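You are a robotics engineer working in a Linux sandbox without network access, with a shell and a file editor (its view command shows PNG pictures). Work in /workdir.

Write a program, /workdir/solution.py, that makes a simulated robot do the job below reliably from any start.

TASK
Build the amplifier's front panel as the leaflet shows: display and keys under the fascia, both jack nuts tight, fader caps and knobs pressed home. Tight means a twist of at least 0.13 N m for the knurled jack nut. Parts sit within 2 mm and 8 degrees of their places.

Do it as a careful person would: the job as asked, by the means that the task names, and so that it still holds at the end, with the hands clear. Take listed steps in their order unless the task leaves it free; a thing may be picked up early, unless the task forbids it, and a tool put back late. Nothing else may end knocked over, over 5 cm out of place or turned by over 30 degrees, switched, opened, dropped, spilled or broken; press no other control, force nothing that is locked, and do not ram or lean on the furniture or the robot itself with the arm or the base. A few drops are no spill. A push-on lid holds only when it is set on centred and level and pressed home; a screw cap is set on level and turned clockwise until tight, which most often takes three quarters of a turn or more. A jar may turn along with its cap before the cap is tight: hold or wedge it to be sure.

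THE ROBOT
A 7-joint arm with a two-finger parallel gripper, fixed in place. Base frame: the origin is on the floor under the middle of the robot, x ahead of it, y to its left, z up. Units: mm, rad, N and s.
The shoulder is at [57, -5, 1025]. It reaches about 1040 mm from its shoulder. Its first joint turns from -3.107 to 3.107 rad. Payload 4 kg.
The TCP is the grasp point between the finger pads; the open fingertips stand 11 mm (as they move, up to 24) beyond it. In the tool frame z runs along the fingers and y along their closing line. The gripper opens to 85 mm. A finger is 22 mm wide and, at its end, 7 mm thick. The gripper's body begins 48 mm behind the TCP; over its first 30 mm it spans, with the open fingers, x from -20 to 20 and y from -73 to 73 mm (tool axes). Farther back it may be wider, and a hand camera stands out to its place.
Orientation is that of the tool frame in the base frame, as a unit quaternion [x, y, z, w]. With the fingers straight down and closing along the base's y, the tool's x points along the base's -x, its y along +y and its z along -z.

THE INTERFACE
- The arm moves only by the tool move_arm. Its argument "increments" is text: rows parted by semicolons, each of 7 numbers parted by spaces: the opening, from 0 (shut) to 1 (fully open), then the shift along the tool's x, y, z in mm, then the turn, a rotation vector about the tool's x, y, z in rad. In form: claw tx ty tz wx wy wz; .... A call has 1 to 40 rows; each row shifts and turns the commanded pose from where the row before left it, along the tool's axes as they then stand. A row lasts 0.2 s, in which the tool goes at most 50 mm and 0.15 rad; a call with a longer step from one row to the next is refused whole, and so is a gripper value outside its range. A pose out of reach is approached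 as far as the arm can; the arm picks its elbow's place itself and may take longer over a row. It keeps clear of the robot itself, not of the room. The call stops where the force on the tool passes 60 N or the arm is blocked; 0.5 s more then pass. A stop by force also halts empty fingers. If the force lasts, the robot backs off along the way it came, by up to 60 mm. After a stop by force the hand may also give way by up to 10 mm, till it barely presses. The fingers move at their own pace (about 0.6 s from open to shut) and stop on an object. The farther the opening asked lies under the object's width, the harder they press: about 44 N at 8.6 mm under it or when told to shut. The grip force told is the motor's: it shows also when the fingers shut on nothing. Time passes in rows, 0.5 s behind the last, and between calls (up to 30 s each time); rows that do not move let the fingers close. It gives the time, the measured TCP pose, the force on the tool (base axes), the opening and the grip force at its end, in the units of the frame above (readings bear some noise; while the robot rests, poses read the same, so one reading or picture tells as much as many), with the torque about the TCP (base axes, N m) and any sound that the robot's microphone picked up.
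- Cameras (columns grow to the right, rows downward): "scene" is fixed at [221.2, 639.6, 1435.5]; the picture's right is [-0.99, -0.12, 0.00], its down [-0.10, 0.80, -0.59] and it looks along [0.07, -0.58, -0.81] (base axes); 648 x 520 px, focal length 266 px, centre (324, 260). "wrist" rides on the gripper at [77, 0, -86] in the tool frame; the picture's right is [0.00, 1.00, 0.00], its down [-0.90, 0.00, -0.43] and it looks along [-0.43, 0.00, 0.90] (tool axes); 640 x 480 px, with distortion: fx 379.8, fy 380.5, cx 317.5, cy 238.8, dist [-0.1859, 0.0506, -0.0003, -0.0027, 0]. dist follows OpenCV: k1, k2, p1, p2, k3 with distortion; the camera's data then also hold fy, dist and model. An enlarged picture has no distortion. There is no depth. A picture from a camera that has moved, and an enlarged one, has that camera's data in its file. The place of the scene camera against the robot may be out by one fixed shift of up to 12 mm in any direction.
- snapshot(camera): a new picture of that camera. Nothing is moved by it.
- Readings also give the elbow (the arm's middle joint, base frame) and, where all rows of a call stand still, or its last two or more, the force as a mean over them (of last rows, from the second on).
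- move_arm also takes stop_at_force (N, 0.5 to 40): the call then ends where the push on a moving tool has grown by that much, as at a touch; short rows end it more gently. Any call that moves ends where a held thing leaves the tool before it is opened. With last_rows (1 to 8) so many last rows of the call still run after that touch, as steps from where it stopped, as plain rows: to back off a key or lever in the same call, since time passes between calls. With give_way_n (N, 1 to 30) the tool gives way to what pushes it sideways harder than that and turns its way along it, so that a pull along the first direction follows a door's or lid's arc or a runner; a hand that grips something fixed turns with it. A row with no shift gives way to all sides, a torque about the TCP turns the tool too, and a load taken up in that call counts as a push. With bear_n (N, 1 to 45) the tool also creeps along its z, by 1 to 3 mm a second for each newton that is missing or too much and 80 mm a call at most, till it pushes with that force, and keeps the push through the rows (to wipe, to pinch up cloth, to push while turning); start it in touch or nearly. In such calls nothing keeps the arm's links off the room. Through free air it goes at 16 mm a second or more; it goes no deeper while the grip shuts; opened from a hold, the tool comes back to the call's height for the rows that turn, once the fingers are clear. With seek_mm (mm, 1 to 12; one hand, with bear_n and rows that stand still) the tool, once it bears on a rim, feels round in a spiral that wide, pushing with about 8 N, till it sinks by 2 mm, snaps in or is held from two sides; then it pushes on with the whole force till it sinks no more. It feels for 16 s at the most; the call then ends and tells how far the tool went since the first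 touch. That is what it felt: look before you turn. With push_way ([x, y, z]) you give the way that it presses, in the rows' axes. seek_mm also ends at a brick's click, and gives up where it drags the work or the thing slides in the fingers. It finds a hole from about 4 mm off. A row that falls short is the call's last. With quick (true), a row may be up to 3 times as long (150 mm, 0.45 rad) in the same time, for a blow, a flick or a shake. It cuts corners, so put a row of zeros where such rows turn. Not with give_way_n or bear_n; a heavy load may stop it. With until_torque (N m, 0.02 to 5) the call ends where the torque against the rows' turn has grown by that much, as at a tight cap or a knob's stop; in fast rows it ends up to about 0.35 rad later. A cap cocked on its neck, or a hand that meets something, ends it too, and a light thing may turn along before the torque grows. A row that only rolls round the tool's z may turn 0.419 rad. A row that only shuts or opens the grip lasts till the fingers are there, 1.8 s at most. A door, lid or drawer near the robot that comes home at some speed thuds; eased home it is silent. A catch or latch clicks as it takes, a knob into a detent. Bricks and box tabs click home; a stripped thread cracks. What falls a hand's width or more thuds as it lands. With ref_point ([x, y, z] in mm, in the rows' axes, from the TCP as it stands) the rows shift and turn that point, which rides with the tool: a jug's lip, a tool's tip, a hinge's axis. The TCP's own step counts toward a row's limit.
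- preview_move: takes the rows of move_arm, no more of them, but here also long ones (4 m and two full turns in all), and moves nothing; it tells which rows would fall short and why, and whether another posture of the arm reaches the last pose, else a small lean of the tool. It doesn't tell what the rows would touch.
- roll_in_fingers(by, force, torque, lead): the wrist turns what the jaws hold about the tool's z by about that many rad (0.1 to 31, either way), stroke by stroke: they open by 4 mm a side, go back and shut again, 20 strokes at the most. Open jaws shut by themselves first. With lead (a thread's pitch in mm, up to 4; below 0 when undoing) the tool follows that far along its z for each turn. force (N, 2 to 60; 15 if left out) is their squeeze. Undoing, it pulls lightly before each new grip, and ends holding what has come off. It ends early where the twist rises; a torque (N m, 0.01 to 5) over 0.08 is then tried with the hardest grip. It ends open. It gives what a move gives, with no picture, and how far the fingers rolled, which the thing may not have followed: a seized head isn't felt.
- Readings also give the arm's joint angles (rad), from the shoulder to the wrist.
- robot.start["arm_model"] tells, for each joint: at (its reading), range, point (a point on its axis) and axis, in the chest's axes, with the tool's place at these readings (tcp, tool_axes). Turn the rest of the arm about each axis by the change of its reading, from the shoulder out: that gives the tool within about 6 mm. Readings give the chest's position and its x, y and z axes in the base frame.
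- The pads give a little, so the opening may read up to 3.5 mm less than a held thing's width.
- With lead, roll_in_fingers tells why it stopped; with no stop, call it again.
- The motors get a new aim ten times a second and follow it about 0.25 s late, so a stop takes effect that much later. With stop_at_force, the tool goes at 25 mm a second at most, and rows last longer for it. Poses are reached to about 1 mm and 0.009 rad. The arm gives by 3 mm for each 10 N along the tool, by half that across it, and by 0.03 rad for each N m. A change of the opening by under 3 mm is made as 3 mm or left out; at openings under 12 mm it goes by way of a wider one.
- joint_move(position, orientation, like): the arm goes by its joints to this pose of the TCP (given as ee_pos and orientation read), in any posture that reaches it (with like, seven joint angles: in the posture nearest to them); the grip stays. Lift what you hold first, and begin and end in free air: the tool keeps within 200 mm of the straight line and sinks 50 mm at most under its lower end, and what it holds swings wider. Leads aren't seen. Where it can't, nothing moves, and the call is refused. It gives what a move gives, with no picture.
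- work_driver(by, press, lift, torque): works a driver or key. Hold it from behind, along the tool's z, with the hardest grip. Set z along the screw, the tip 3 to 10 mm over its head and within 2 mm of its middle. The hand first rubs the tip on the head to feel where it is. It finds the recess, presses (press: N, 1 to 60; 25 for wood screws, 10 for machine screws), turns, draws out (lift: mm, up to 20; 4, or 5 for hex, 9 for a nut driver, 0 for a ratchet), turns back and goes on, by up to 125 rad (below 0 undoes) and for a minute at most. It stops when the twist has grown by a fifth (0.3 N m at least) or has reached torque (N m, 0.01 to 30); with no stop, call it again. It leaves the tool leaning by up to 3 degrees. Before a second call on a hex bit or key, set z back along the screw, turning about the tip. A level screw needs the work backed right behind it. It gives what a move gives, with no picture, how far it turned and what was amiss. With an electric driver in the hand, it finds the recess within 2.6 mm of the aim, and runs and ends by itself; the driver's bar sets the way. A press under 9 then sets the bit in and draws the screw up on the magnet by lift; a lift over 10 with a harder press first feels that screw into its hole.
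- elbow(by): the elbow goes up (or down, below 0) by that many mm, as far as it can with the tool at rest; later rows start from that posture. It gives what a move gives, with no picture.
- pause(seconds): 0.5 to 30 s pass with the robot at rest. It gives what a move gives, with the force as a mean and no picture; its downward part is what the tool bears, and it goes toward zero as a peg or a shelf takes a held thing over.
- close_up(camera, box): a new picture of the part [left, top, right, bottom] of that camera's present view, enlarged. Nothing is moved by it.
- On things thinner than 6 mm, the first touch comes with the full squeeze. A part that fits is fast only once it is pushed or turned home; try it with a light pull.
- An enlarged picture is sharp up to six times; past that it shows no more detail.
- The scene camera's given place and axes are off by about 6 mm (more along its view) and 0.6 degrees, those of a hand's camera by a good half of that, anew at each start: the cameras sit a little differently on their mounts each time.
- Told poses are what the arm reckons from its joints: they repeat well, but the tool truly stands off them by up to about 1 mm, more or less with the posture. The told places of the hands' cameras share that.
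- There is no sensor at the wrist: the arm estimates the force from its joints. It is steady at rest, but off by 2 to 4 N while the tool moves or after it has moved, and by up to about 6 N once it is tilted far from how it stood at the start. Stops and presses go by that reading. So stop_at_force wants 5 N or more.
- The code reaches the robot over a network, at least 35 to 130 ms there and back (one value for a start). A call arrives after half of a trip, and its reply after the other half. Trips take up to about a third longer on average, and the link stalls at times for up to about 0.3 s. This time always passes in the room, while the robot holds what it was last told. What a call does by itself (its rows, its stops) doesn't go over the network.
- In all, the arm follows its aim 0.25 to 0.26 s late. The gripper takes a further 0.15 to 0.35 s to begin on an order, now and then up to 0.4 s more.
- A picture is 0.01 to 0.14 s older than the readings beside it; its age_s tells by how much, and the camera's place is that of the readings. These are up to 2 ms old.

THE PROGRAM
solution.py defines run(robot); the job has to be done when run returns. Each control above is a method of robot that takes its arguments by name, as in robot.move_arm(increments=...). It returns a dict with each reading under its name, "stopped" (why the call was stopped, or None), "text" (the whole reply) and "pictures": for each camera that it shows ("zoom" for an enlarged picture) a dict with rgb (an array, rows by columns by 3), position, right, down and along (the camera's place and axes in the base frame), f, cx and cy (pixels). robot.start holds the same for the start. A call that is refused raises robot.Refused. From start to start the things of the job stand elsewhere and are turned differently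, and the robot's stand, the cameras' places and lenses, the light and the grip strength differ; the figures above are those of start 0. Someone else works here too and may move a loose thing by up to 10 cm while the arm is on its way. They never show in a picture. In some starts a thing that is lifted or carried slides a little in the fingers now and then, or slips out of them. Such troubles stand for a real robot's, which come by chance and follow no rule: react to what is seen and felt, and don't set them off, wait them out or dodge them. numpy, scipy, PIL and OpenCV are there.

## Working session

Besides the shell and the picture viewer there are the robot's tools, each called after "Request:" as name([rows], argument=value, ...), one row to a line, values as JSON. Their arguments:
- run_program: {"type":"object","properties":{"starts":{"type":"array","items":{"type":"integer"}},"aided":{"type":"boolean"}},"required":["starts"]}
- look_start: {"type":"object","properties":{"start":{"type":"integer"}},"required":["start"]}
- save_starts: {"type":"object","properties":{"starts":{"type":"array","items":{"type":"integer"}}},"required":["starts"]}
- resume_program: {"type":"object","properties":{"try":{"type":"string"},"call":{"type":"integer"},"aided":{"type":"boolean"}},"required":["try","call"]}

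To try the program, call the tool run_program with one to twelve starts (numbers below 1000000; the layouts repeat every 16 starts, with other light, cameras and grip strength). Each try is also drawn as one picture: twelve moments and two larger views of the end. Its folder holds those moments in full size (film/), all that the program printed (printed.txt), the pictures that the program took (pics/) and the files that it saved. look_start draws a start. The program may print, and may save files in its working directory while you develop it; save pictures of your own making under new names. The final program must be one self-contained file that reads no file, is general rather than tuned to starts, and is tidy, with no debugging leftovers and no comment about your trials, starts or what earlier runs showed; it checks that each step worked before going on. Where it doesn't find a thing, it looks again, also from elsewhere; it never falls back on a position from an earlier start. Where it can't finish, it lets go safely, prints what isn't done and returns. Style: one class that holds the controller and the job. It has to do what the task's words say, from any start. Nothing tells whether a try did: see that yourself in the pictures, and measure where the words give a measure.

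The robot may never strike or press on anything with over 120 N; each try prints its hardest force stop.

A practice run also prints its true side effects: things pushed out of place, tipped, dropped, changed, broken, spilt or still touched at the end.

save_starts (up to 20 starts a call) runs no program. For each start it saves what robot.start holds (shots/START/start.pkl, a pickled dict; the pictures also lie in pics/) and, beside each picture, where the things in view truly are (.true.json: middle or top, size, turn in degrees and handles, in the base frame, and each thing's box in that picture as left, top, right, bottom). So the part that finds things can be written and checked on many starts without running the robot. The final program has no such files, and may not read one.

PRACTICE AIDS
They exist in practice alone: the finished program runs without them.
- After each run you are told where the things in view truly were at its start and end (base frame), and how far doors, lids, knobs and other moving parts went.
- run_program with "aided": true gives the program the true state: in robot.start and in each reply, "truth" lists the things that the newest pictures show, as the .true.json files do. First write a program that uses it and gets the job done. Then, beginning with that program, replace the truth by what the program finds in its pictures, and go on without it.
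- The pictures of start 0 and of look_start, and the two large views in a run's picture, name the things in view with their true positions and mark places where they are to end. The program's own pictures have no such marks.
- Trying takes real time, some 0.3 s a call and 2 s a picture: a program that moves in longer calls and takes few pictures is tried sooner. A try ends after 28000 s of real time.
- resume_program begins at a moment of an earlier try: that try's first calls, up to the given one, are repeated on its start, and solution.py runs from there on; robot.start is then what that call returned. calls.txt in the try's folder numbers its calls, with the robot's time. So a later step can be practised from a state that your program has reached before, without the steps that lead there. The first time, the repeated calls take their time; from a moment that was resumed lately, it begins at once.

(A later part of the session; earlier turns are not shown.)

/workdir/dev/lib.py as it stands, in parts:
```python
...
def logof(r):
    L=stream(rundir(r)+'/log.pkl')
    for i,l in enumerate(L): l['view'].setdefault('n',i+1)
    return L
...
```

View /tmp/a.png

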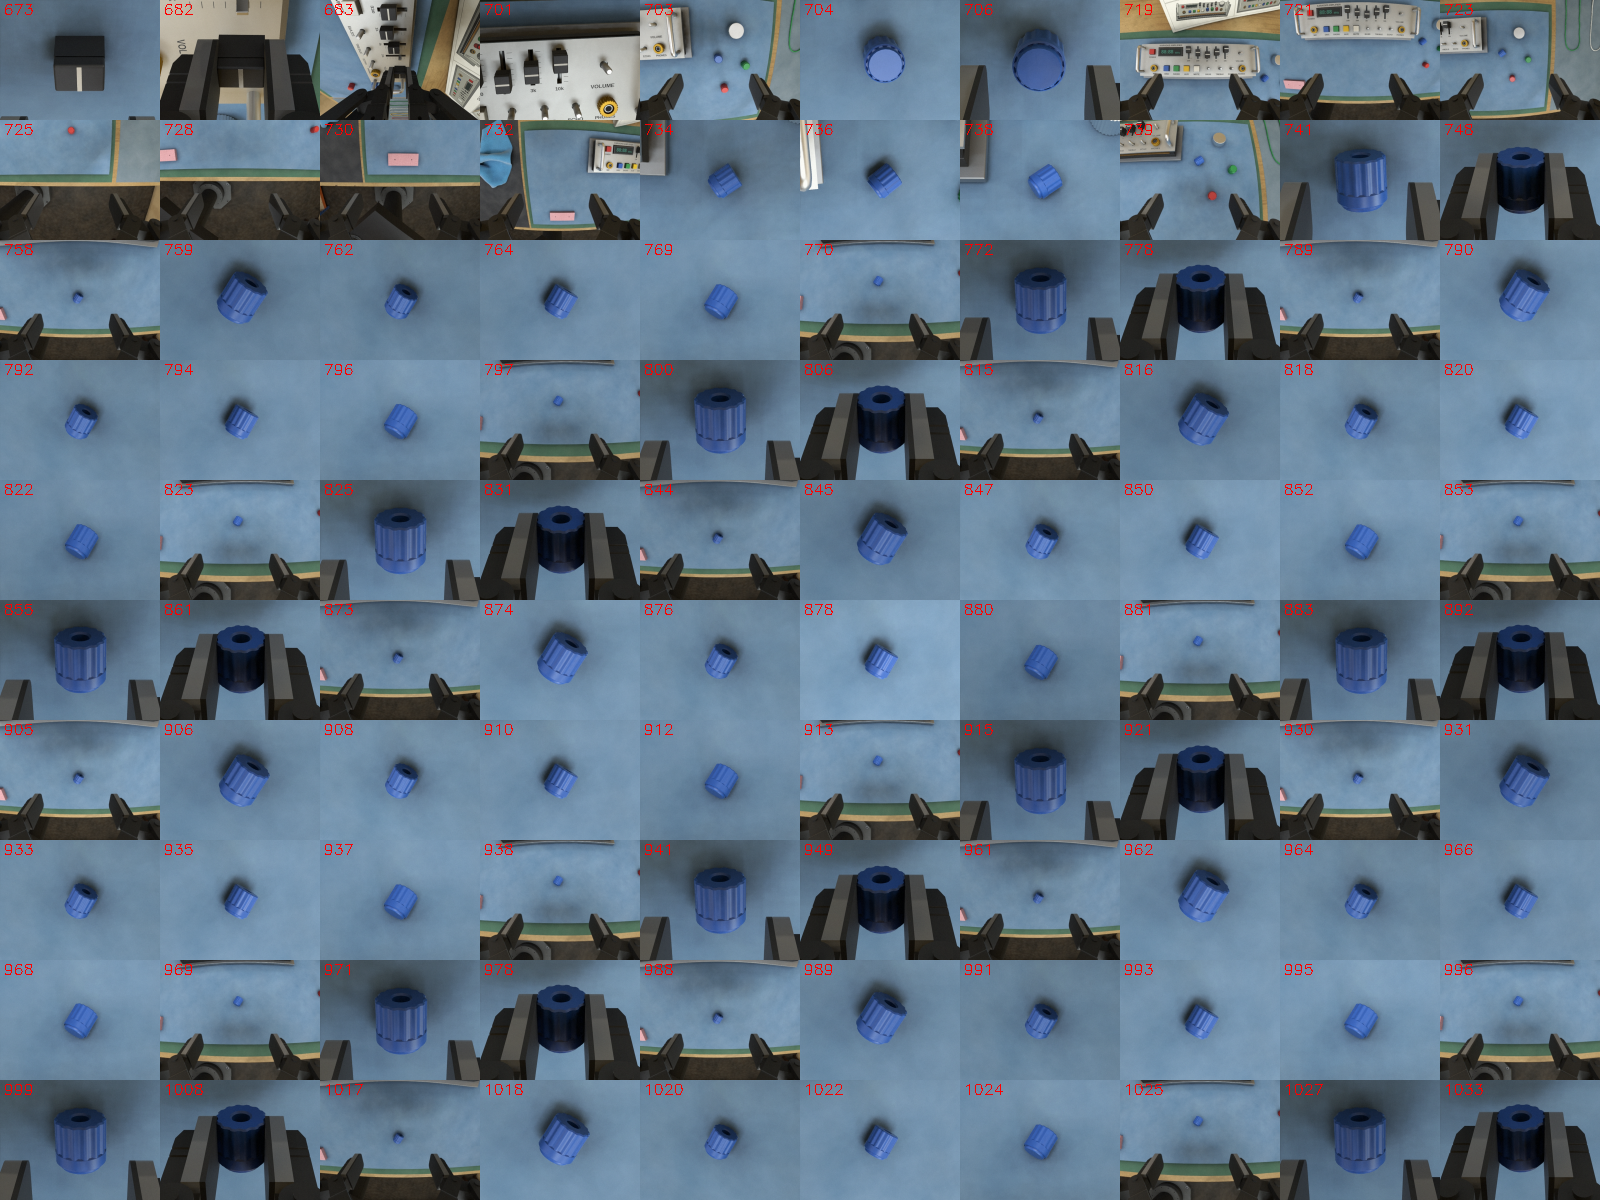

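```bash
cd /workdir; cat dev/p3b_find.py
```

```text
def ground_at(x, y):
    """The height of what lies under a place of the panel frame."""
    for body in (FOAM, JOB_BOARD):
        low, high = body.corners[0].min(0), body.corners[0].max(0)
        if low[0] < x < high[0] and low[1] < y < high[1]:
            return high[2]
    return BENCH_TOP


def resting(kind, rest):
    """The part's pose when it is turned by rest and lies centred on the plane z = 0."""
    corners = carry(turn(*rest), np.vstack(kind.shape.corners))
    x, y, _ = (corners.min(0) + corners.max(0)) / 2
    return shift(-x, -y, -corners[:, 2].min()) @ turn(*rest)


def middle_of(thing):
    return carry(thing.pose, thing.kind.middle * UP)


def board_blue(view, panel):
    """The job board's colour in a view."""
    rgb, clear = colours_at(view, plan_grid(panel, span(340, 5), span(150, 5) - 95, 0))
    blue = rgb[clear & (rgb[..., 2] > 1.05 * rgb[..., 0]) & (rgb[..., 2] > rgb[..., 1])]
    return np.median(blue, 0) if len(blue) > 50 else np.array([115, 138, 160], np.float32)


def plan_of(view, panel, covers):
    """The bench from above, and how much each place differs from its surroundings.

    covers are the hulls of the big things whose places are known.
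    """
    plan = Record(cell=2.0, z=6.0, eye=carry(inverse(panel), view.camera[:3, 3]), panel=panel, blue=board_blue(view, panel))
    plan.xs, plan.ys = span(460, plan.cell), span(240, plan.cell) - 100
    points = plan_grid(panel, plan.xs, plan.ys, plan.z)
    plan.rgb, plan.clear = colours_at(view, points)
    bare = plan.clear.copy()
    bare[bare] = ~hidden(points[bare], view.camera[:3, 3], covers)
    rgb = np.log(np.where(bare[..., None], plan.rgb, plan.blue) + 20)
    gaps = []
    for axis in (0, 1):
        padded = np.pad(np.moveaxis(rgb, axis, 0), ((40, 40), (0, 0), (0, 0)), "reflect")
        usual = np.sort([padded[k:k + rgb.shape[axis]] for k in range(0, 81, 8)], 0)[5]
        gaps.append(np.abs(rgb - np.moveaxis(usual, 0, axis)).max(2))
    plan.oddness = np.minimum(np.minimum(*gaps) / 0.35, 1) * bare
    return plan


def odd_spots(plan):
    """The places on the bench where a loose part may lie."""
    on_bench = (np.abs(plan.ys + 98) < 200)[:, None] & (np.abs(plan.xs) < 410)
    oddness = cv2.GaussianBlur(plan.oddness * on_bench, (0, 0), 2.5)
    spots = []
    while oddness.max() > 0.42 and len(spots) < 50:
        row, column = np.unravel_index(oddness.argmax(), oddness.shape)
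        spots.append((plan.xs[column], plan.ys[row]))
        cv2.circle(oddness, (int(column), int(row)), 7, 0, -1)
    return spots


def colour_gap(rgb, board, colour):
    """How far colours, seen beside the job board's, lie from a part's colour."""
    red, green, blue = np.moveaxis(np.log((rgb + 10) / (board + 10)), -1, 0)
    seen = np.stack([red - green, blue - green, (red + green + blue) / 3], -1)
    return np.linalg.norm((seen - COLOURS[colour]) * [1, 1, 0.6], axis=-1)


def appearance(kind, pose, plan):
    """The likeliest colour of a part at this pose, and how well the plan bears out such a part."""
    corners = np.vstack(kind.shape.corners)
    rays = carry(inverse(plan.panel) @ pose, corners) - plan.eye
    cells = ((plan.eye + rays * (plan.z - plan.eye[2]) / rays[:, 2:])[:, :2] - [plan.xs[0], plan.ys[0]]) / plan.cell
    whole, core = [cv2.fillConvexPoly(np.zeros(plan.clear.shape, np.uint8), cv2.convexHull(
        np.rint(share * cells + (1 - share) * cells.mean(0)).astype(np.int32)), 1) for share in (1.05, 0.75)]
    gaps = {name: colour_gap(np.array(cv2.mean(plan.rgb, core)[:3]), plan.blue, name) for name in kind.colours}
    colour = min(gaps, key=gaps.get)
    return Record(colour=colour, match=math.exp(-(gaps[colour] / 0.45) ** 4), fill=cv2.mean(plan.oddness, core)[0],
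                  whole=plan.clear[whole > 0].all())


def best_lying(kind, rest, spot, view, panel):
    """The best match, near a spot, of a part that lies in one of its ways."""
    limit, step = 14 if kind is VOLUME else 10, 2
    period = 2 * PI if rest[0] % PI or rest[1] else kind.symmetry
    centre = kind.middle * UP
    pose = panel @ shift(*spot, ground_at(*spot)) @ resting(kind, rest)
    turns = np.arange(0, period or 0.1, PI / 10)
    pose = search(kind.shape, spun(pose, turns, centre), grid(limit, step), [view], 0.6 * step, 60).pose
    turns = span(0.16, 0.053) if period else [0]
    return search(kind.shape, spun(pose, turns, centre), grid(step, step / 3), [view], 0.6)


def things_in(view, plan, thorough):
    """The loose parts that a wide view shows whole; if thorough, also those that have toppled."""
    spots = odd_spots(plan)
    guesses, things = [], []
    for toppled in (False, True)[:1 + thorough]:
        for spot in spots:
            upright = plan.panel @ shift(*spot, ground_at(*spot))
            if any(thing.merit > 0.6 and within(thing, carry(upright, 6 * UP), 10) for thing in things):
                continue
            for kind in SMALL_KINDS:
                if appearance(kind, upright, plan).match < 0.02:
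                    continue
                for rest in kind.rests if toppled else [UPRIGHT]:
                    found = best_lying(kind, rest, spot, view, plan.panel)
                    looks = appearance(kind, found.pose, plan)
                    merit = found.score * looks.match * min(1.0, looks.fill / 0.7)
                    guesses.append(Record(kind=kind, colour=looks.colour, pose=found.pose, whole=looks.whole,
                                          merit=merit * (0.8 if toppled else 1)))
            things = []
            for guess in sorted(guesses, key=lambda g: -g.merit):
                if guess.merit > 0.25 and not any(overlap(guess, thing) for thing in things):
                    things.append(guess)
    return [thing for thing in things if thing.whole]


def refit(thing, view, slack=2.0):
    """The part's pose on the bench, measured again in a close view."""
    return fit(thing.kind.shape, thing.pose, [view], (slack, slack, 0.2, 0.01, 0.01, 0.05 * slack), (2, 1.5, 1, 0.7),
               frame=shift(*middle_of(thing)))


def identify(guess, view, plan):
    """The part that a close view shows where a guess lies, if any."""
    spot = carry(inverse(plan.panel), middle_of(guess))[:2]
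    best = Record(merit=0.0)
    for toppled in (False, True):
        for kind in SMALL_KINDS:
            if appearance(kind, plan.panel @ shift(*spot, ground_at(*spot)), plan).match < 0.02:
                continue
            for rest in kind.rests if toppled else [UPRIGHT]:
                found = refit(Record(kind=kind, pose=best_lying(kind, rest, spot, view, plan.panel).pose), view)
                looks = appearance(kind, found.pose, plan)
                merit = found.support * min(1.0, looks.match / 0.6) * (0.92 if toppled else 1)
                note("    id", kind.name, looks.colour, rest, "%.2f %.2f" % (found.support, looks.match))  #D
                if merit > best.merit:
                    best = Record(kind=kind, colour=looks.colour, pose=found.pose, merit=merit)
        if best.merit > 0.7:
            break
    return best if best.merit > 0.5 else None


def held_in(view, kind, held):
    """A part's pose in the hand: where it was taken, or where it has sunk or swung to between the pads."""
    pose = view.tool @ held
    pinch = rigid(view.tool[:3, :3], carry(pose, kind.pinch * UP))
    swings = [pinch @ turn(y=angle) @ inverse(pinch) @ pose for angle in span(0.4, 0.05)]
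    slides = np.array(list(itertools.product(span(7, 0.7), [0], span(7, 0.7) + 3))) @ pinch[:3, :3].T
    sunk = search(kind.shape, [pose], np.outer(np.arange(0, 10, 0.4), -UP), [view], 0.5).pose
    swung = search(kind.shape, swings, slides, [view], 0.5).pose
    fits = [fit(kind.shape, start, [view], (0.7, 0.7, 1, 0.02, 0.02, 0.02), (2, 1.5, 1, 0.7, 0.5), frame=pinch)
            for start in (pose, sunk)]
    fits.append(fit(kind.shape, swung, [view], (2, 0.7, 2, 0.02, 0.1, 0.02), (1.5, 1, 1, 0.7, 0.5), frame=pinch))
    found = fits[np.argmax([found.count * likelihood for found, likelihood in zip(fits, (1, 0.8, 0.6))])]
    note("  held", *["%.2f/%d" % (f.support, f.count) for f in fits], six_of(inverse(pinch) @ found.pose @ inverse(pose) @ pinch) * S)  #D
    note("  SLID") if found is not fits[0] else None  #D
    keep("held", view, kind=kind.name, pose=found.pose, prior=pose)  #D
    return inverse(view.tool) @ found.pose if found.support > 0.35 else None


def within(thing, point, margin):
    half = np.array(thing.kind.size) / 2
    return np.all(np.abs(carry(inverse(thing.pose), point) - half[2] * UP) < half + margin)


def overlap(a, b):
    return within(a, middle_of(b), 5) or within(b, middle_of(a), 5)


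def mosaic(views, panel, xs, ys, z):
    """The bench from above, each place from the nearest view, scaled to the board's blue in it."""
    points = plan_grid(panel, xs, ys, z)
    colours, nearest = np.zeros(points.shape), np.full(points.shape[:2], np.inf)
    for view in views:
        rgb, clear = colours_at(view, points)
        distance = np.linalg.norm(points - view.camera[:3, 3], axis=2)
        clear &= distance < nearest
        colours[clear], nearest[clear] = (rgb[clear] + 10) / (board_blue(view, panel) + 10), distance[clear]
    return colours, np.isfinite(nearest) & (ys > BENCH_EDGE)[:, None] & (abs(xs) < 386)


def slab(length, width, rim):
    def pattern(x, y):
        outside = np.maximum(abs(x) - length / 2, abs(y) - width / 2)
        return np.where(outside < 0, 1.0, np.where(outside < rim, -0.5, 0.0))
    return pattern


def rough_display(views, panel):
    """Where a dark grey slab lies."""
    xs, ys = span(420, 2.0), span(220, 2.0) - 110
    colours, known = mosaic(views, panel, xs, ys, 4)
    known &= (abs(xs) > 172) | (abs(ys) > 56)[:, None]
    red, green, blue = np.moveaxis(np.log(colours + 1e-3), -1, 0)
    tint = np.hypot(red - green - 0.12, blue - green + 0.14)
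    grey = np.clip(np.minimum((0.15 - green) / 0.15, (0.11 - tint - 0.1 * green) / 0.04), -1, 1)
    grey = cv2.morphologyEx(np.where(known, grey, -1), cv2.MORPH_CLOSE, np.ones((5, 5))) * known
    found = best_match(grey, xs, ys, slab(66, 24, 8), 46, np.radians(range(0, 180, 5)))
    x, y = found.pose[:2, 3]
    return panel @ found.pose @ shift(z=ground_at(x, y) - 4)


def newcomers(kind, colour, before, after, panel_top, covers):
    """Rough poses at which something like the part has turned up between two surveys, the likeliest first."""
    xs, ys = span(450, 1.5), span(260, 1.5) - 60
    x, y = np.meshgrid(xs, ys)
    ground = np.where((abs(x) < 165) & (abs(y) < 48), panel_top, np.where(y > 73, BENCH_TOP, 0))
    points = np.stack([x, y, ground + 8], -1)
    evidence, weights, play = np.zeros(x.shape), np.full(x.shape, 1e-3), np.ones((3, 3))
    for pair in zip(before, after):
        (old, was_clear), (new, clear) = [colours_at(view, carry(view.panel, points)) for view in pair]
        eye = carry(inverse(pair[1].panel), pair[1].camera[:3, 3])
        clear &= was_clear
        weight = clear * (300 / np.linalg.norm(points - eye, axis=2)) ** 4
        clear[clear] = ~hidden(points[clear], eye, covers)
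        blue = board_blue(pair[1], pair[1].panel)
        old = (old + 20) * np.median(((new + 20) / (old + 20))[clear], 0) - 20
        gap = colour_gap(new, blue, colour)
        likeness = (gap < colour_gap(old.clip(0), blue, colour) + 0.12) & (gap < colour_gap(new, blue, "bare"))
        change = np.maximum(new - cv2.dilate(old, play), cv2.erode(old, play) - new) / (np.minimum(old, new) + 20)
        evidence += weight * clear * np.clip(change.max(2) / 0.16, 0, 1) * likeness * np.exp(-(gap / 0.6) ** 4)
        weights += weight
    evidence /= weights
    length, width = kind.size[0], min(kind.size[1:])
    for _ in range(3):
        found = best_match(evidence, xs, ys, slab(length, width, 0), length, np.radians(range(0, 180, 10)))
        note("  newcomer %.2f" % found.score, found.pose[:2, 3])  #D
        if found.score < 0.25:
            return
        distance = np.hypot(x - found.pose[0, 3], y - found.pose[1, 3])
        evidence[distance < length / 2 + 10] = 0
        yield after[0].panel @ found.pose @ shift(z=ground.flat[distance.argmin()] + 10 - kind.middle)


def tumbled_in(views, kind, guess, blockers):
    """A small part near a guess, however it lies."""
    def refined(pose):
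        return fit(kind.shape, pose, views, (2, 2, 2, 0.2, 0.2, 0.2), (3, 2, 1.5, 1, 0.7), blockers, pose @ centre)

    centre = shift(z=kind.middle)
    tries = []
    for tilt in np.linspace(0, PI, 9):
        for yaw in np.linspace(0, 2 * PI, max(1, round(18 * math.sin(tilt))), endpoint=False):
            poses = [guess @ centre @ turn(z=yaw) @ turn(x=tilt) @ turn(z=spin) @ inverse(centre)
                     for spin in np.arange(0, kind.symmetry or 0.1, PI / 8)]
            tries.append(search(kind.shape, poses, grid(10, 2, span(12, 2)), views, 1.2, 50))
    fits = [refined(rough.pose) for rough in sorted(tries, key=lambda rough: -rough.score)[:8]]
    body = max(fits, key=lambda found: found.balance).pose
    flips = map(rigid, Rotation.create_group("O").as_matrix()) if kind.symmetry else (turn(), turn(*ON_HEAD))
    return max((refined(body @ centre @ flip @ inverse(centre)) for flip in flips), key=lambda found: found.balance)


def rough_fascia(views, panel):
    """Where a big pale plate lies; which way round is left open."""
    xs, ys = span(420, 3.0), span(210, 3.0) - 110
    colours, known = mosaic(views, panel, xs, ys, 12)
    red, green, blue = np.moveaxis(np.log(colours + 1e-3), -1, 0)
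    pale = np.clip(np.minimum((0.33 - abs(red - blue - 0.5)) / 0.1, (green + 0.25) / 0.15), -1, 1)
    return panel @ best_match(pale * known, xs, ys, slab(320, 88, 14), 186, np.radians(range(0, 180, 2))).pose


def fascia_in(views, guess):
    """The fascia near a guess, the right way round: flat on the bench or else aslant on something."""
    views = sorted(views, key=lambda view: np.linalg.norm(project(view, guess[:3, 3]) - view.centre * [1, 0.7]))[:3]
    slants = [turn(roll, pitch) for roll in span(0.8, 0.1) for pitch in span(0.15, 0.05)]
    fits = []
    for tilts, heights, slack in (([turn()], [0], (3, 3, 2, 0.01, 0.01, 0.03)),
                                  (slants, range(0, 61, 5), (4, 4, 6, 0.1, 0.05, 0.03))):
        for way in spun(guess, (0, PI)):
            poses = [level @ tilt for level in spun(way, span(0.06, 0.03)) for tilt in tilts]
            rough = search(FASCIA, poses, grid(24, 3, heights), views[:1], 2.5, 120)
            fits.append(fit(FASCIA, rough.pose, views, slack, (6, 5, 4, 3, 2, 1.5, 1)))
        found = max(fits, key=lambda found: found.support)
        note("  fits", ["%.2f" % f.support for f in fits])  #D
        if found.support > 0.9:
            break
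    return found


def squareness(pose, view):
    """How squarely a view meets the upper face of a thing at this pose."""
    return unit(view.camera[:3, 3] - pose[:3, 3]) @ pose[:3, 2]


def lettering(pose, views):
    """How well green print shows on the display: much on its left (its digits), less on its right (its unit)."""
    xs = span(27, 0.5)
    points = plan_grid(pose, xs, span(7, 0.5), 17.3)
    merits = []
    for view in views:
        if squareness(pose, view) > 0.4:
            rgb, clear = colours_at(view, points)
            greenness = np.log((rgb[..., 1] + 10) / (rgb[..., 0] + 10))
            printed = (greenness > np.percentile(greenness, 30) + 0.15) * clear
            merits.append(2 * printed[:, xs < -8].mean() - printed[:, xs > 8].mean())
    return np.mean(merits or [0.0])


def display_in(views, guess):
    """The display near a guess, however it lies; where no print shows, its face is turned away."""
    centre = shift(z=DISPLAY.middle)
    tries = []
    for roll, pitch in itertools.product(np.arange(0, PI, PI / 10), span(0.4, 0.2)):
        poses = [guess @ centre @ turn(z=yaw) @ turn(y=pitch) @ turn(x=roll) @ inverse(centre) for yaw in span(0.3, 0.1)]
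        tries.append(search(DISPLAY_BODY, poses, grid(15, 3, span(9, 3)), views, 2.0, 50))
    fits = [fit(DISPLAY_BODY, rough.pose, views, (4, 4, 4, 0.2, 0.15, 0.1), (4, 3, 2, 1.5, 1))
            for rough in sorted(tries, key=lambda rough: -rough.score)[:8]]
    body = max(fits, key=lambda found: found.support).pose
    ways = [body @ centre @ turn(*flip) @ inverse(centre) for flip in ((0, 0, 0), (0, 0, PI), (PI, 0, 0), (0, PI, 0))]
    body = max(ways, key=lambda pose: lettering(pose, views) - 0.1 * max(squareness(pose, view) for view in views))
    tries = [search(DISPLAY.shape, [body @ centre @ turn(x=roll) @ inverse(centre)], grid(3, 0.75, span(3, 0.75)), views, 0.6)
             for roll in span(0.56, 0.07)]
    fits = [fit(DISPLAY.shape, rough.pose, views, (1, 1, 1, 0.1, 0.05, 0.05), (1.5, 1.5, 1, 0.8, 0.7), frame=body @ centre)
            for rough in tries]
    return max(fits, key=lambda found: found.support)
```

```bash
cd /workdir; cat dev/p1_geometry.py | head -120; cat dev/t42.py
```

```text
"""Assemble the amplifier's front panel as its leaflet shows.

The hand camera does the measuring: edge models of the parts are fitted to its
pictures. The "panel frame" lies under the middle of the control board, on the
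blue job board, with x to the right of the lettering and y to its top.
Lengths are in mm; poses are 4 x 4 matrices.
"""
import contextlib
import functools
import itertools
import math
import re
from types import SimpleNamespace as Record

import cv2
import numpy as np
from scipy.optimize import least_squares
from scipy.spatial.transform import Rotation

PI = math.pi
UP = np.array([0.0, 0.0, 1.0])


# ---------------------------------------------------------------- rigid motions

def rigid(axes=np.eye(3), origin=(0, 0, 0)):
    pose = np.eye(4)
    pose[:3, :3], pose[:3, 3] = axes, origin
    return pose


def shift(x=0.0, y=0.0, z=0.0):
    return rigid(origin=(x, y, z))


def turn(x=0.0, y=0.0, z=0.0):
    return rigid(cv2.Rodrigues(np.array([x, y, z], float))[0])


def inverse(pose):
    return rigid(pose[:3, :3].T, -pose[:3, :3].T @ pose[:3, 3])


def carry(pose, points):
    return np.asarray(points, float) @ pose[:3, :3].T + pose[:3, 3]


def motion(six):
    return shift(*six[:3]) @ turn(*six[3:])


def six_of(pose):
    return np.r_[pose[:3, 3], Rotation.from_matrix(pose[:3, :3]).as_rotvec()]


def heading(pose):
    return math.atan2(pose[1, 0], pose[0, 0])


def lean(pose):
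    return math.acos(np.clip(pose[2, 2], -1, 1))


def wrap(angle, period=2 * PI):
    return (angle + period / 2) % period - period / 2


def unit(vectors):
    return vectors / (np.linalg.norm(vectors, axis=-1, keepdims=True) + 1e-9)


# ---------------------------------------------------------------- edge models
# A shape holds edge samples and convex hulls. An edge sample is a row of: point,
# tangent, the normals of its two faces, whether it shows only as a silhouette,
# whether it is brighter outside (1), inside (-1) or either (0), and its radius.

def oblong(x, y, length, width):
    return np.array([[-1, -1], [1, -1], [1, 1], [-1, 1]]) * [length / 2, width / 2] + [x, y]


def disc(x, y, diameter, sides=None):
    sides = sides or (12 if diameter < 12 else 32)
    angle = np.arange(sides) * 2 * PI / sides
    return np.c_[np.cos(angle), np.sin(angle)] * diameter / 2 / math.cos(PI / sides) + [x, y]


def samples(start, end, face_a, face_b, pitch, smooth=0, sign=0, radius=0.0):
    count = max(1, round(np.linalg.norm(end - start) / pitch))
    share = (np.arange(count) + 0.7) / (count + 0.4)
    rest = np.r_[unit(end - start), face_a, face_b, smooth, sign, radius]
    return np.c_[start + share[:, None] * (end - start), np.tile(rest, (count, 1))]


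def mark(outline, z, sign, pitch=3.0, facing=UP):
    """A line on a level face: a hole's rim or the border of a print."""
    corners = np.c_[outline, np.full(len(outline), z)]
    edges = [samples(a, b, facing, facing, pitch, sign=sign)
             for a, b in zip(corners, np.roll(corners, -1, 0))]
    return Record(edges=np.vstack(edges), hulls=[], corners=[])


def prism(outline, foot, top, pitch=3.0, show="all", sign=0, radius=0.0):
    """An upright convex body; show is "all" its edges, its "outline", its "top" rim or "none"."""
    low = np.c_[outline, np.full(len(outline), foot)]
    high = low + (top - foot) * UP
    sides = unit(np.cross(np.roll(low, -1, 0) - low, UP))
    hull = np.vstack([np.c_[sides, (sides * low).sum(1)], [0, 0, 1, top], [0, 0, -1, -foot]])
    edges = [np.zeros((0, 15))]
    smooth = show == "outline"
    for i in range(len(outline) if show != "none" else 0):
        edges.append(samples(high[i - 1], high[i], UP, sides[i - 1], pitch, smooth, sign, radius))
        if show != "top":
            edges.append(samples(low[i - 1], low[i], -UP, sides[i - 1], pitch, smooth, 0, radius))
            edges.append(samples(low[i], high[i], sides[i - 1], sides[i], pitch, smooth or len(outline) > 4,
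                                 0, radius * (len(outline) == 4)))
    return Record(edges=np.vstack(edges), hulls=[hull], corners=[np.vstack([low, high])])


def joined(*shapes):
    return Record(edges=np.vstack([s.edges for s in shapes]), hulls=[h for s in shapes for h in s.hulls],
exec(open('/workdir/dev/t41.py').read().split("if __name__")[0])
R=pickle.load(open('/tmp/poses.pkl','rb'))
b=stateof('028_start1014',1); b.loose=[]; b.mounted=[]
def grasps2(kind,depths):
    for yaw in np.arange(0, (kind.symmetry or 0.1) - 0.01, PI / 2):
        width = kind.size[0] if round(yaw / (PI / 2)) % 2 else kind.size[1]
        for pitch in np.radians(range(-180, 180, 5)):
            pinch = shift(0, 0, kind.middle + (kind.pinch - kind.middle) * math.cos(pitch)) @ pointing_down(yaw, pitch)
            for aside, depth in itertools.product(span(9, 3), depths):
                yield Record(tool=pinch @ shift(aside, 0, depth - tip_reach(width)), width=width,
                             cost=0.02 * (4 - depth) ** 2 + 0.1 * (abs(aside)) + 0.005 * width)
seats={'key cap':KEY_PLACES['green'],'jack nut':JACK_PLACES[0],'fader cap':FADER_PLACES[2],'tone knob':TONE_PLACES['green'],'volume knob':VOLUME_PLACE}
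for n,(c,pose) in enumerate(zip(cases(),R)):
    b.panel,b.fascia,b.covered=c.panel,c.fascia,c.covered; k=c.kind; room=b.room(); out=[]
    goals=alike(k,b.panel@shift(*seats[k.name],k.seat)); starts=alike(k,pose); t=time.time()
    for TAKE_GAP,depths in ((11,(4,2,0)),(5,(4,2,0)),(5,(4,2,0,-2))):
        G=list(grasps2(k,depths)); p=b.plan(room,starts,goals,G)
        out.append('%.1f'%p.cost if p else 'take%d'%sum(b.cheapest(room,starts,g,TAKE_GAP)[0]<np.inf for g in G))
    print(n,k.name,'lean %.0f'%np.degrees(lean(pose)),out,'%.0fs'%(time.time()-t))
```

```bash
cd /workdir; grep -n "lean(" dev/p*_*.py | grep -v "#D" | cut -c1-170; sed -n '/^== 8 nut/,/^== 9/p' runs/030_start1107/notes.txt | cut -c1-260 | head -40; python - <<'E'
import glob,re
H=[]
for f in sorted(glob.glob('/workdir/runs/02[3-9]*/notes.txt')+glob.glob('/workdir/runs/030*/notes.txt')):
    step=''
    for l in open(f):
        w=l.split()
        if not w: continue
        if w[0]=='==': step=w[2]; 
        if step=='nut' and w[0]=='push':
            e=l.split('|')[-1].split(); h=float(e[-2].split(',')[-1]); F=e[-1].split(',')[-1]
            if h>3: H.append((h,F,f.split('/')[-2]))
H.sort(); print(len(H),[h[0] for h in H]); print(H[-14:])
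E
```

```text
dev/p1_geometry.py:60:def lean(pose):
dev/p3c_room.py:70:                             cost=0.02 * (4 - depth) ** 2 + 0.1 * (abs(aside) + abs(y)) + 0.005 * width + lean(closing))
dev/p4_arm.py:22:    return rigid((turn(*axis * max(0.0, lean(pose @ DOWN) - 0.3)) @ pose)[:3, :3], pose[:3, 3])
dev/p4_arm.py:64:        return [bearing, upper, 0.0, elbow, -math.atan2(hand[1, 2], hand[0, 2]), lean(hand),
dev/p4_arm.py:86:        if lean(pose @ DOWN) > 1.2 or self.overreach(pose):
dev/p4_arm.py:90:        return np.inf if abs(roll) > 2.94 else lean(pose @ DOWN) + 0.04 * roll ** 2 + near_limits.sum()
dev/p5_job.py:75:                    return thing if lean(thing.pose) < 0.3 else self.find_fallen(kind, colour, thing.pose)
dev/p5_job.py:450:            step = 0.33 if lean(first @ DOWN) + lean(pose @ DOWN) < 1e-6 else 0.14
== 8 nut 2 call 844 log 240 t 1480.0 cpu 279
    id key cap white (0, 0, 0) 0.38 0.82
    id jack nut brass (0, 0, 0) 0.69 0.81
    id fader cap black (0, 0, 0) 0.23 0.71
    id volume knob silver (0, 0, 0) 0.09 0.96
    id key cap white (1.66, 0, 0) 0.28 0.78
    id key cap white (3.141592653589793, 0, 0) 0.24 0.94
    id jack nut brass (1.5707963267948966, 0, 0) 0.42 0.75
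    id jack nut brass (3.141592653589793, 0, 0) 0.40 0.81
    id fader cap black (1.5707963267948966, 0, 0) 0.44 0.73
    id fader cap black (0, 1.5707963267948966, 0) 0.36 0.61
    id fader cap black (3.141592653589793, 0, 0) 0.48 0.60
    id volume knob silver (1.5707963267948966, 0, 0) 0.16 0.92
    id volume knob silver (3.141592653589793, 0, 0) 0.15 0.94
  plan 0.89 18 lean 0.09 0.09 roll 0.07 -0.24 tip [0.  0.  4.5] to [116.  -22.   38.8]
  posture [ 0.44  0.09  0.72  0.02 -0.7   0.16  0.59]
  take 0.69 [ 0.42 -0.4  -0.  ]
  grip 18.1 [ 0.4   0.   -0.29 -0.    2.42 -0.  ] [2.2, -1.6, 2.7]
  held 0.57/42 0.53/39 0.51/38 [ 0.08  0.05  0.1  -0.23  0.46  0.05]
  panel 0.82 145 [ 0.32  3.48  0.79  0.51 -0.09 -0.53]
  push 0.3,-0.1,10.9 F0,0,0 | 0.5,-0.1,9.0 F0,1,0 | 0.0,-0.5,7.3 F-2,-4,0 | -0.2,-0.1,7.3 F-0,-1,2 | -0.2,-0.1,7.2 F-1,-2,5 | -0.2,-0.1,7.2 F-2,-3,7 | -0.2,-0.1,7.2 F-2,-5,10
  astray [  4.36  -1.39 -10.96   9.44  10.82   1.73] [0.283, 1.159, 0.178, 0.517, -0.155, 1.372, -0.192]
  held 0.57/42 0.61/45 0.51/38 [ 0.35 -0.05  0.52  0.25 -0.15  0.18]
  panel 0.57 90 [-0.34  0.66  0.11  0.07  0.03 -2.63]
  astray [-2.11  1.17  3.21 -6.   -3.38 -3.43] [0.291, 1.178, 0.182, 0.565, -0.147, 1.325, -0.192]
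  astray [-2.11  1.27  3.21 -6.   -3.38 -3.43] [0.291, 1.178, 0.182, 0.564, -0.147, 1.326, -0.192]
  push -0.2,-2.0,7.5 F0,0,0 | -0.1,-2.0,7.5 F-2,-4,3 | -0.1,-1.9,7.4 F-3,-6,6 | -0.2,-2.0,7.4 F-3,-7,10
  astray [ -2.91   1.27   3.24   0.09 -13.36  -5.16] [0.284, 1.189, 0.176, 0.539, -0.15, 1.347, -0.188]
  astray [ 6.07 -3.31 -7.2   7.95 24.71 -2.81] [0.29, 1.169, 0.178, 0.55, -0.15, 1.318, -0.195]
  push 0.5,0.7,10.3 F0,0,0 | 0.0,0.1,7.6 F3,2,1 | -0.0,0.0,7.6 F3,1,5 | -0.0,0.0,7.6 F2,0,7 | -0.0,0.0,7.6 F2,-1,10
  ** call 892 move_arm stopped in row 1: the held thing left the tool; the commanded pose is now the measured one w 0.0 [764.7, 173.4, 827.9]
stock whi-key(-213,-11)0.76 bla-fad(-389,-3)0.58 whi-key(-75,97)0.52 bla-fad(-421,36)0.44 bla-fad(-53,-231)0.85 bla-fad(-14,-229)0.85 bla-fad(-108,-231)0.84 bla-fad(112,-228)0.86 bla-fad(57,-227)0.83 red-ton(242,-134)0.83 gre-ton(290,-74)0.83 sil-vol(262,5)0.6
  newcomer 0.98 [-247.5  100.5]
tumbled 0.24 brass False [-255.93  107.96   -1.21   80.31    0.32    0.3 ] lean 1.40
  newcomer 0.98 [-279.   100.5]
tumbled 0.24 brass False [-267.88   98.81   -0.12   -3.76  136.61  114.1 ] lean 1.75
  newcomer 0.98 [-399.  -307.5]
tumbled 0.20 brass False [-392.07 -296.37   19.26   -7.49 -100.14  140.89] lean 1.24
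stock whi-key(-214,-10)0.71 whi-key(-77,95)0.49 bla-fad(-388,1)0.45 bla-fad(-397,-9)0.43 whi-key(-61,102)0.41 bla-fad(-421,34)0.36 bla-fad~(-405,25)0.34 bla-fad(-412,-27)0.31 bla-fad(-52,-231)0.88 bla-fad(-107,-231)0.87 bla-fad(113,-228)0.86 bla-fad(58,-228)0.
  newcomer 1.00 [-343.5 -309. ]
39 [5.2, 5.2, 5.3, 5.4, 5.4, 5.4, 5.5, 5.5, 5.5, 5.5, 5.5, 5.6, 5.6, 5.6, 5.6, 5.6, 5.6, 5.6, 5.7, 5.7, 5.7, 5.7, 5.8, 5.8, 5.8, 5.9, 5.9, 6.0, 6.0, 6.0, 6.0, 6.0, 6.0, 6.3, 6.4, 6.9, 7.2, 7.4, 7.6]
[(5.9, '10', '028_start1051'), (5.9, '9', '028_start1051'), (6.0, '10', '028_start1014'), (6.0, '10', '028_start1034'), (6.0, '10', '028_start1049'), (6.0, '10', '028_start57'), (6.0, '10', '030_start1108'), (6.0, '11', '028_start1061'), (6.3, '11', '030_start1114'), (6.4, '10', '030_start1108'), (6.9, '10', '030_start1114'), (7.2, '10', '030_start1107'), (7.4, '10', '030_start1107'), (7.6, '10', '030_start1107')]
```

```bash
cd /workdir; python - <<'E'
import glob,re
for f in sorted(glob.glob('/workdir/runs/028*/notes.txt')+glob.glob('/workdir/runs/030*/notes.txt')):
    out=[];P=[];step=''
    for l in open(f):
        w=l.split()
        if not w: continue
        if w[0]=='==': step=int(w[1]); out.append('|' if step in(1,7,9,14,17) else ''); 
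        if w[0]=='check': out.append('%.1f'%float(re.findall(r'-?[\d.]+',l.split('[')[1])[2]))
        if w[0]=='push' and step>=14:
            e=l.split('|')[-1].split(); h=float(e[-2].split(',')[-1]); P.append(h>11)
    print(f.split('/')[-2][9:],' '.join(filter(None,out)),' miss',sum(P))
E
cat dev/show.py; python - <<'E'
exec(open('/workdir/dev/lib.py').read())
L=logof('030_start1107'); print([(i,l['tag']) for i,l in enumerate(L)][-22:])
E
```

```text
1014 0.2 | 0.5 0.5 0.5 0.4 0.5 | 0.2 0.3 | 1.2 1.2 1.2 1.2 1.5 | 1.7 1.7 1.8 | 2.3 1.7  miss 1
1016 0.1 | 0.5 0.6 0.6 0.3 0.1 | -0.9 -0.9 | -0.2 -0.3 -0.1 -0.1 -0.0 | 0.5 0.5 0.3 | 1.4 0.3  miss 0
1020 0.3 | 0.5 0.5 0.5 0.4 0.3 | -0.2 0.6 | 0.8 0.9 1.1 1.2 1.3 | 1.6 1.6 1.7 | 2.6 1.9  miss 0
1034 0.5 | 0.5 0.6 0.5 0.4 0.3 | -1.0 -0.9 | -0.3 -0.2 -0.1 -0.1 0.0 | 0.5 0.5 0.3 | 1.8 0.8  miss 0
1035 0.1 | 0.6 0.5 0.6 0.6 0.3 | -0.4 -0.9 | -0.1 0.1 0.3 0.3 -0.1 | 0.8 0.5 0.4 | 1.7 -0.6  miss 0
1041 0.1 | 0.5 0.5 0.5 0.3 0.5 | -0.6 0.6 | 0.6 0.6 1.0 1.2 1.5 | 1.3 1.5 1.8 | 2.0 1.1  miss 0
1049 0.4 | 0.5 0.6 0.7 0.8 0.7 | 0.3 -0.7 | 0.7 0.5 0.6 0.3 0.7 | 1.0 0.8 0.6 | 0.2 -0.9  miss 0
1051 0.2 | 0.4 0.6 0.6 0.8 0.8 | -0.6 -0.5 | 0.6 0.6 0.5 0.7 1.1 | 0.9 0.8 0.9 | 3.1 0.7  miss 0
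1059 4.4 0.2 | 0.5 0.5 0.5 0.5 0.5 | -0.1 0.0 | 0.7 1.0 1.0 1.2 1.7 | 1.6 1.4 1.4 | 2.0 1.6  miss 4
1061 0.3 | 0.6 0.5 0.5 0.4 0.4 | -1.1 0.3 | 0.1 0.4 0.5 0.6 0.9 | 1.0 1.2 1.5 | 2.0 1.4  miss 1
52 4.4 0.2 | 0.5 0.6 0.5 0.5 0.5 | 0.4 0.8 | 1.7 1.7 1.8 2.0 2.5 | 2.2 2.3 2.3 | 2.4 1.7  miss 8
57 0.1 | 0.5 0.5 0.7 0.8 0.4 | -0.9 0.2 | -0.0 0.1 0.5 0.5 1.1 | 0.9 1.1 1.1 | 1.1 0.9  miss 0
1104 4.1 0.2 | 0.5 0.5 0.5 0.3 0.3 | 0.4 0.7 | 1.6 1.5 1.4 1.4 1.7 | 1.9 2.0 2.0 | 2.4 1.8  miss 1
1105 5.0 0.1 | 0.7 0.6 0.6 0.2  miss 0
1106 4.5 0.3 | 0.5 0.5 0.4  miss 0
1107 | 0.5 0.5 0.6 0.5 | 0.8 | 2.0 1.7 2.1 3.0 1.9 | 2.2 2.2 2.2 | 2.0 2.0  miss 5
1108 4.6 0.2 | 0.5 0.6 0.6 0.6 | 0.8 1.0 | 2.1 1.9 2.1 2.2 | 2.4 2.4 2.5 |  miss 1
1110 3.9 0.1 | 0.4 0.5 0.5 0.3 | | 0.2 0.4 0.7 1.0 1.2 | 1.0 1.1 1.4 | 3.0 1.9  miss 0
1112 0.3 | 0.6 0.5 0.5 0.5 0.3 | -0.4 -0.9 | 0.3 0.1 -0.0 -0.1 -0.0 | 0.7 0.5 0.5 |  miss 0
1114 0.3 | 0.5 0.5 0.6 0.5 0.4 | 0.5 0.6 | 1.0 | 1.5 1.3 1.4 | 2.4 0.8  miss 0
1116 | 0.6 0.5 0.6 0.4 0.2 | -0.1 0.4 | 0.7 0.8 1.0 1.1 1.2 | 1.5 1.6 1.7 | 2.7 1.5  miss 6
1117 4.4 0.2 | 0.5 0.5 0.4 0.3  miss 0
1118 4.3 0.2 | 0.7 0.7 0.8 0.5  miss 0
1119 1.8 0.1 | 0.6 0.5 0.6 0.6 0.3 | 0.3 | 0.3 | 1.1 1.0 0.9 | 1.9 0.7  miss 5
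exec(open('/workdir/dev/lib.py').read())
import sys
r=sys.argv[1]; L=logof(r)
if len(sys.argv)==2: print(' '.join('%d:%s@%d'%(i,l['tag'],l['view']['call']) for i,l in enumerate(L))); sys.exit()
ims=[]
for i in sys.argv[2:]:
    if ':' in i: r,i=i.split(':'); L=logof(r)
    l=L[int(i)]; v=viewof(r,l); it=[]
    if 'pose' in l: it.append((KINDS[l['kind']].shape,l['pose']))
    for k,sh in (('board',BOARD),('fascia',FASCIA),('covered',COVERED_BOARD)):
        if k in l: it.append((sh,l[k]))
    im=draw(v,it); cv2.putText(im,i+' '+l['tag'],(5,18),0,.6,(255,255,0),2)
    ims.append(cv2.resize(im,(640,480)))
save('/tmp/a.png',tile(ims,min(3,len(ims))))
[(432, 'held'), (433, 'panel'), (434, 'panel'), (435, 'check'), (436, 'wide'), (437, 'close'), (438, 'take'), (439, 'held'), (440, 'panel'), (441, 'held'), (442, 'panel'), (443, 'panel'), (444, 'check'), (445, 'wide'), (446, 'close'), (447, 'take'), (448, 'held'), (449, 'panel'), (450, 'panel'), (451, 'check'), (452, 'panel'), (453, 'check')]
```

```bash
cd /workdir; python dev/show.py 030_start1107 440 435 449 442 444 451; sed -n 95,215p dev/p3_vision.py
```

```text
    offset = (steps[2:-2][best[1]] + 0.0625 * (left[best] - right[best]) / bend) * span
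    contrast = np.maximum(merit[best], 0) * 10 * math.hypot(max(np.median(span) / 5, 0.7), 1) / span
    weight = contrast / (contrast + 30)
    return Record(points=edges[:, :3], target=spots + offset[:, None] * across, across=across,
                  scale=scale, weight=weight)


def fit(shape, pose, views, slack, reaches, blockers=(), frame=None):
    """Refine a pose so that the shape's edges lie on those in the views.

    slack is the expected error of the pose along and about the axes of the frame (its own, if none);
    of several cameras, each may stand a little off too. Gives the pose, the share and the count of the
    shape's edges that the views bear out, and their balance against those that they do not.
    """
    frame = pose if frame is None else frame
    wobble = 0.4 * (len(views) > 1)

    def poses_of(x):
        body = frame @ motion(x[:6] * slack) @ inverse(frame) @ pose
        return [shift(*view.camera[:3, :2] @ off * wobble) @ body for view, off in zip(views, x[6:].reshape(-1, 2))] + [body]

    def misses(x):
        return np.concatenate([((project(view, carry(body, m.points)) - m.target) * m.across).sum(1) / m.scale
                               for view, body, m in zip(views, poses_of(x), matches) if m])

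    x = np.zeros(6 + 2 * len(views))
    for reach in reaches:
        matches = [match_edges(visible_edges(shape, body, view, blockers), body, view, reach)
                   for view, body in zip(views, poses_of(x))]
        trust = np.concatenate([m.weight if m else [] for m in matches])
        if len(trust) < 12:
            return Record(pose=pose, support=0.0, count=0, balance=-np.inf)
        miss = misses(x)
        slopes = np.stack([(misses(x + 1e-3 * e) - miss) / 1e-3 for e in np.eye(len(x))], 1)
        step = np.zeros(len(x))
        for spread in (0.8, 0.5, 0.35, 0.25, 0.25):
            weight = trust / (1 + ((miss + slopes @ step) / (spread * reach)) ** 2) ** 2 / (0.3 + 0.4 * reach) ** 2
            normal = slopes.T @ (slopes * weight[:, None]) + np.eye(len(x))
            step = -np.linalg.solve(normal, slopes.T @ (weight * miss) + x)
        x = x + step
    agree = (trust > 0.22) & (np.abs(misses(x)) < 0.5 * reaches[-1])
    return Record(pose=poses_of(x)[-1], support=agree.mean(), count=agree.sum(), balance=(agree - 0.45).sum())


def edge_maps(view, radius):
    """For each of 12 directions, how sharp an edge of that direction lies within radius pixels."""
    key = ("edges", round(radius))
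    if "edges" not in view.cache:
        gx, gy = [cv2.Sobel(blurred(view, 1.0), cv2.CV_32F, *order) / 8 for order in ((1, 0), (0, 1))]
        cosine, sine = (gx * gx - gy * gy).sum(2), 2 * (gx * gy).sum(2)
        power = np.hypot(cosine, sine) + 1e-3
        view.cache["edges"] = [np.rint(255 * np.maximum(cosine * math.cos(angle) + sine * math.sin(angle), 0) ** 2
                                       / (power * (power + 30))).astype(np.uint8) for angle in np.arange(12) * PI / 6]
    if key not in view.cache:
        size = (2 * (key[1] // 2) + 1,) * 2
        reach = np.ones((2 * key[1] + 1,) * 2, np.uint8)
        view.cache[key] = np.array([np.pad(cv2.blur(cv2.dilate(m, reach), size), 1) for m in view.cache["edges"]])
    return view.cache[key]


def edge_scores(shape, pose, shifts, view, play, most):
    """How well the shape's edges lie on edges of the view, for each small shift of a pose."""
    seen = inverse(view.camera) @ pose
    edges = visible_edges(shape, pose, view)
    edges = edges[::1 + len(edges) // most]
    points = carry(seen, edges[:, :3])
    probes = [np.zeros(3), *view.camera[:3, :3], edges[:, 3:6] @ seen[:3, :3].T]
    spots, *others = pixels(view, np.array([points + probe for probe in probes]))
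    slopes = np.array(others) - spots
    column, row = [np.clip(spots[:, k] + 1.5 + shifts @ slopes[:3, :, k], 0, limit + 1).astype(np.int32)
                   for k, limit in enumerate(view.rgb.shape[1::-1])]
    direction = np.rint(np.arctan2(slopes[3, :, 0], -slopes[3, :, 1]) * 12 / PI).astype(int) % 12
    maps = edge_maps(view, max(1.0, play * view.focal[0] / max(seen[2, 3], 60)))
    return maps[direction, row, column].sum(1) / 255 / (len(edges) + 4)


def search(shape, poses, shifts, views, play, most=160):
    """The best of the poses, each tried with all the shifts; edges may miss by play mm."""
    scores = np.array([np.mean([edge_scores(shape, pose, shifts, view, play, most) for view in views], 0)
                       for pose in poses])
    best, offset = np.unravel_index(scores.argmax(), scores.shape)
    return Record(pose=shift(*shifts[offset]) @ poses[best], score=float(scores.max()))


def grid(limit, step, heights=(0,)):
    """Shifts in a level square, at some heights."""
    return np.array(list(itertools.product(span(limit, step), span(limit, step), heights)), float)


def spun(pose, turns, centre=(0, 0, 0)):
    """The pose turned by each of the angles about an upright line through a point of its own."""
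    pivot = shift(*carry(pose, centre))
    return [pivot @ turn(z=angle) @ inverse(pivot) @ pose for angle in turns]


def span(limit, step):
    return np.arange(-round(limit / step), round(limit / step) + 1) * step


# ---------------------------------------------------------------- finding things

def best_match(evidence, xs, ys, pattern, limit, angles):
    """The level pose at which pattern(x, y), which ends within limit, best fits a map of evidence."""
    cell = xs[1] - xs[0]
    x, y = np.meshgrid(span(limit, cell), span(limit, cell))
    best = Record(score=-np.inf)
    for angle in angles:
        weights = pattern(x * math.cos(angle) + y * math.sin(angle), y * math.cos(angle) - x * math.sin(angle))
        scores = cv2.filter2D(evidence.astype(np.float32), -1, weights / np.abs(weights).sum(),
                              borderType=cv2.BORDER_CONSTANT)
        _, top, _, (column, row) = cv2.minMaxLoc(scores)
        if top > best.score:
            best = Record(score=top, pose=shift(xs[column], ys[row]) @ turn(z=angle))
    return best


def blueness(rgb):
    return np.clip((rgb[..., 2] - rgb[..., 0]) / (rgb.sum(-1) + 40) / 0.08 - 0.15, -1, 1)


def rough_panel(views):
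```

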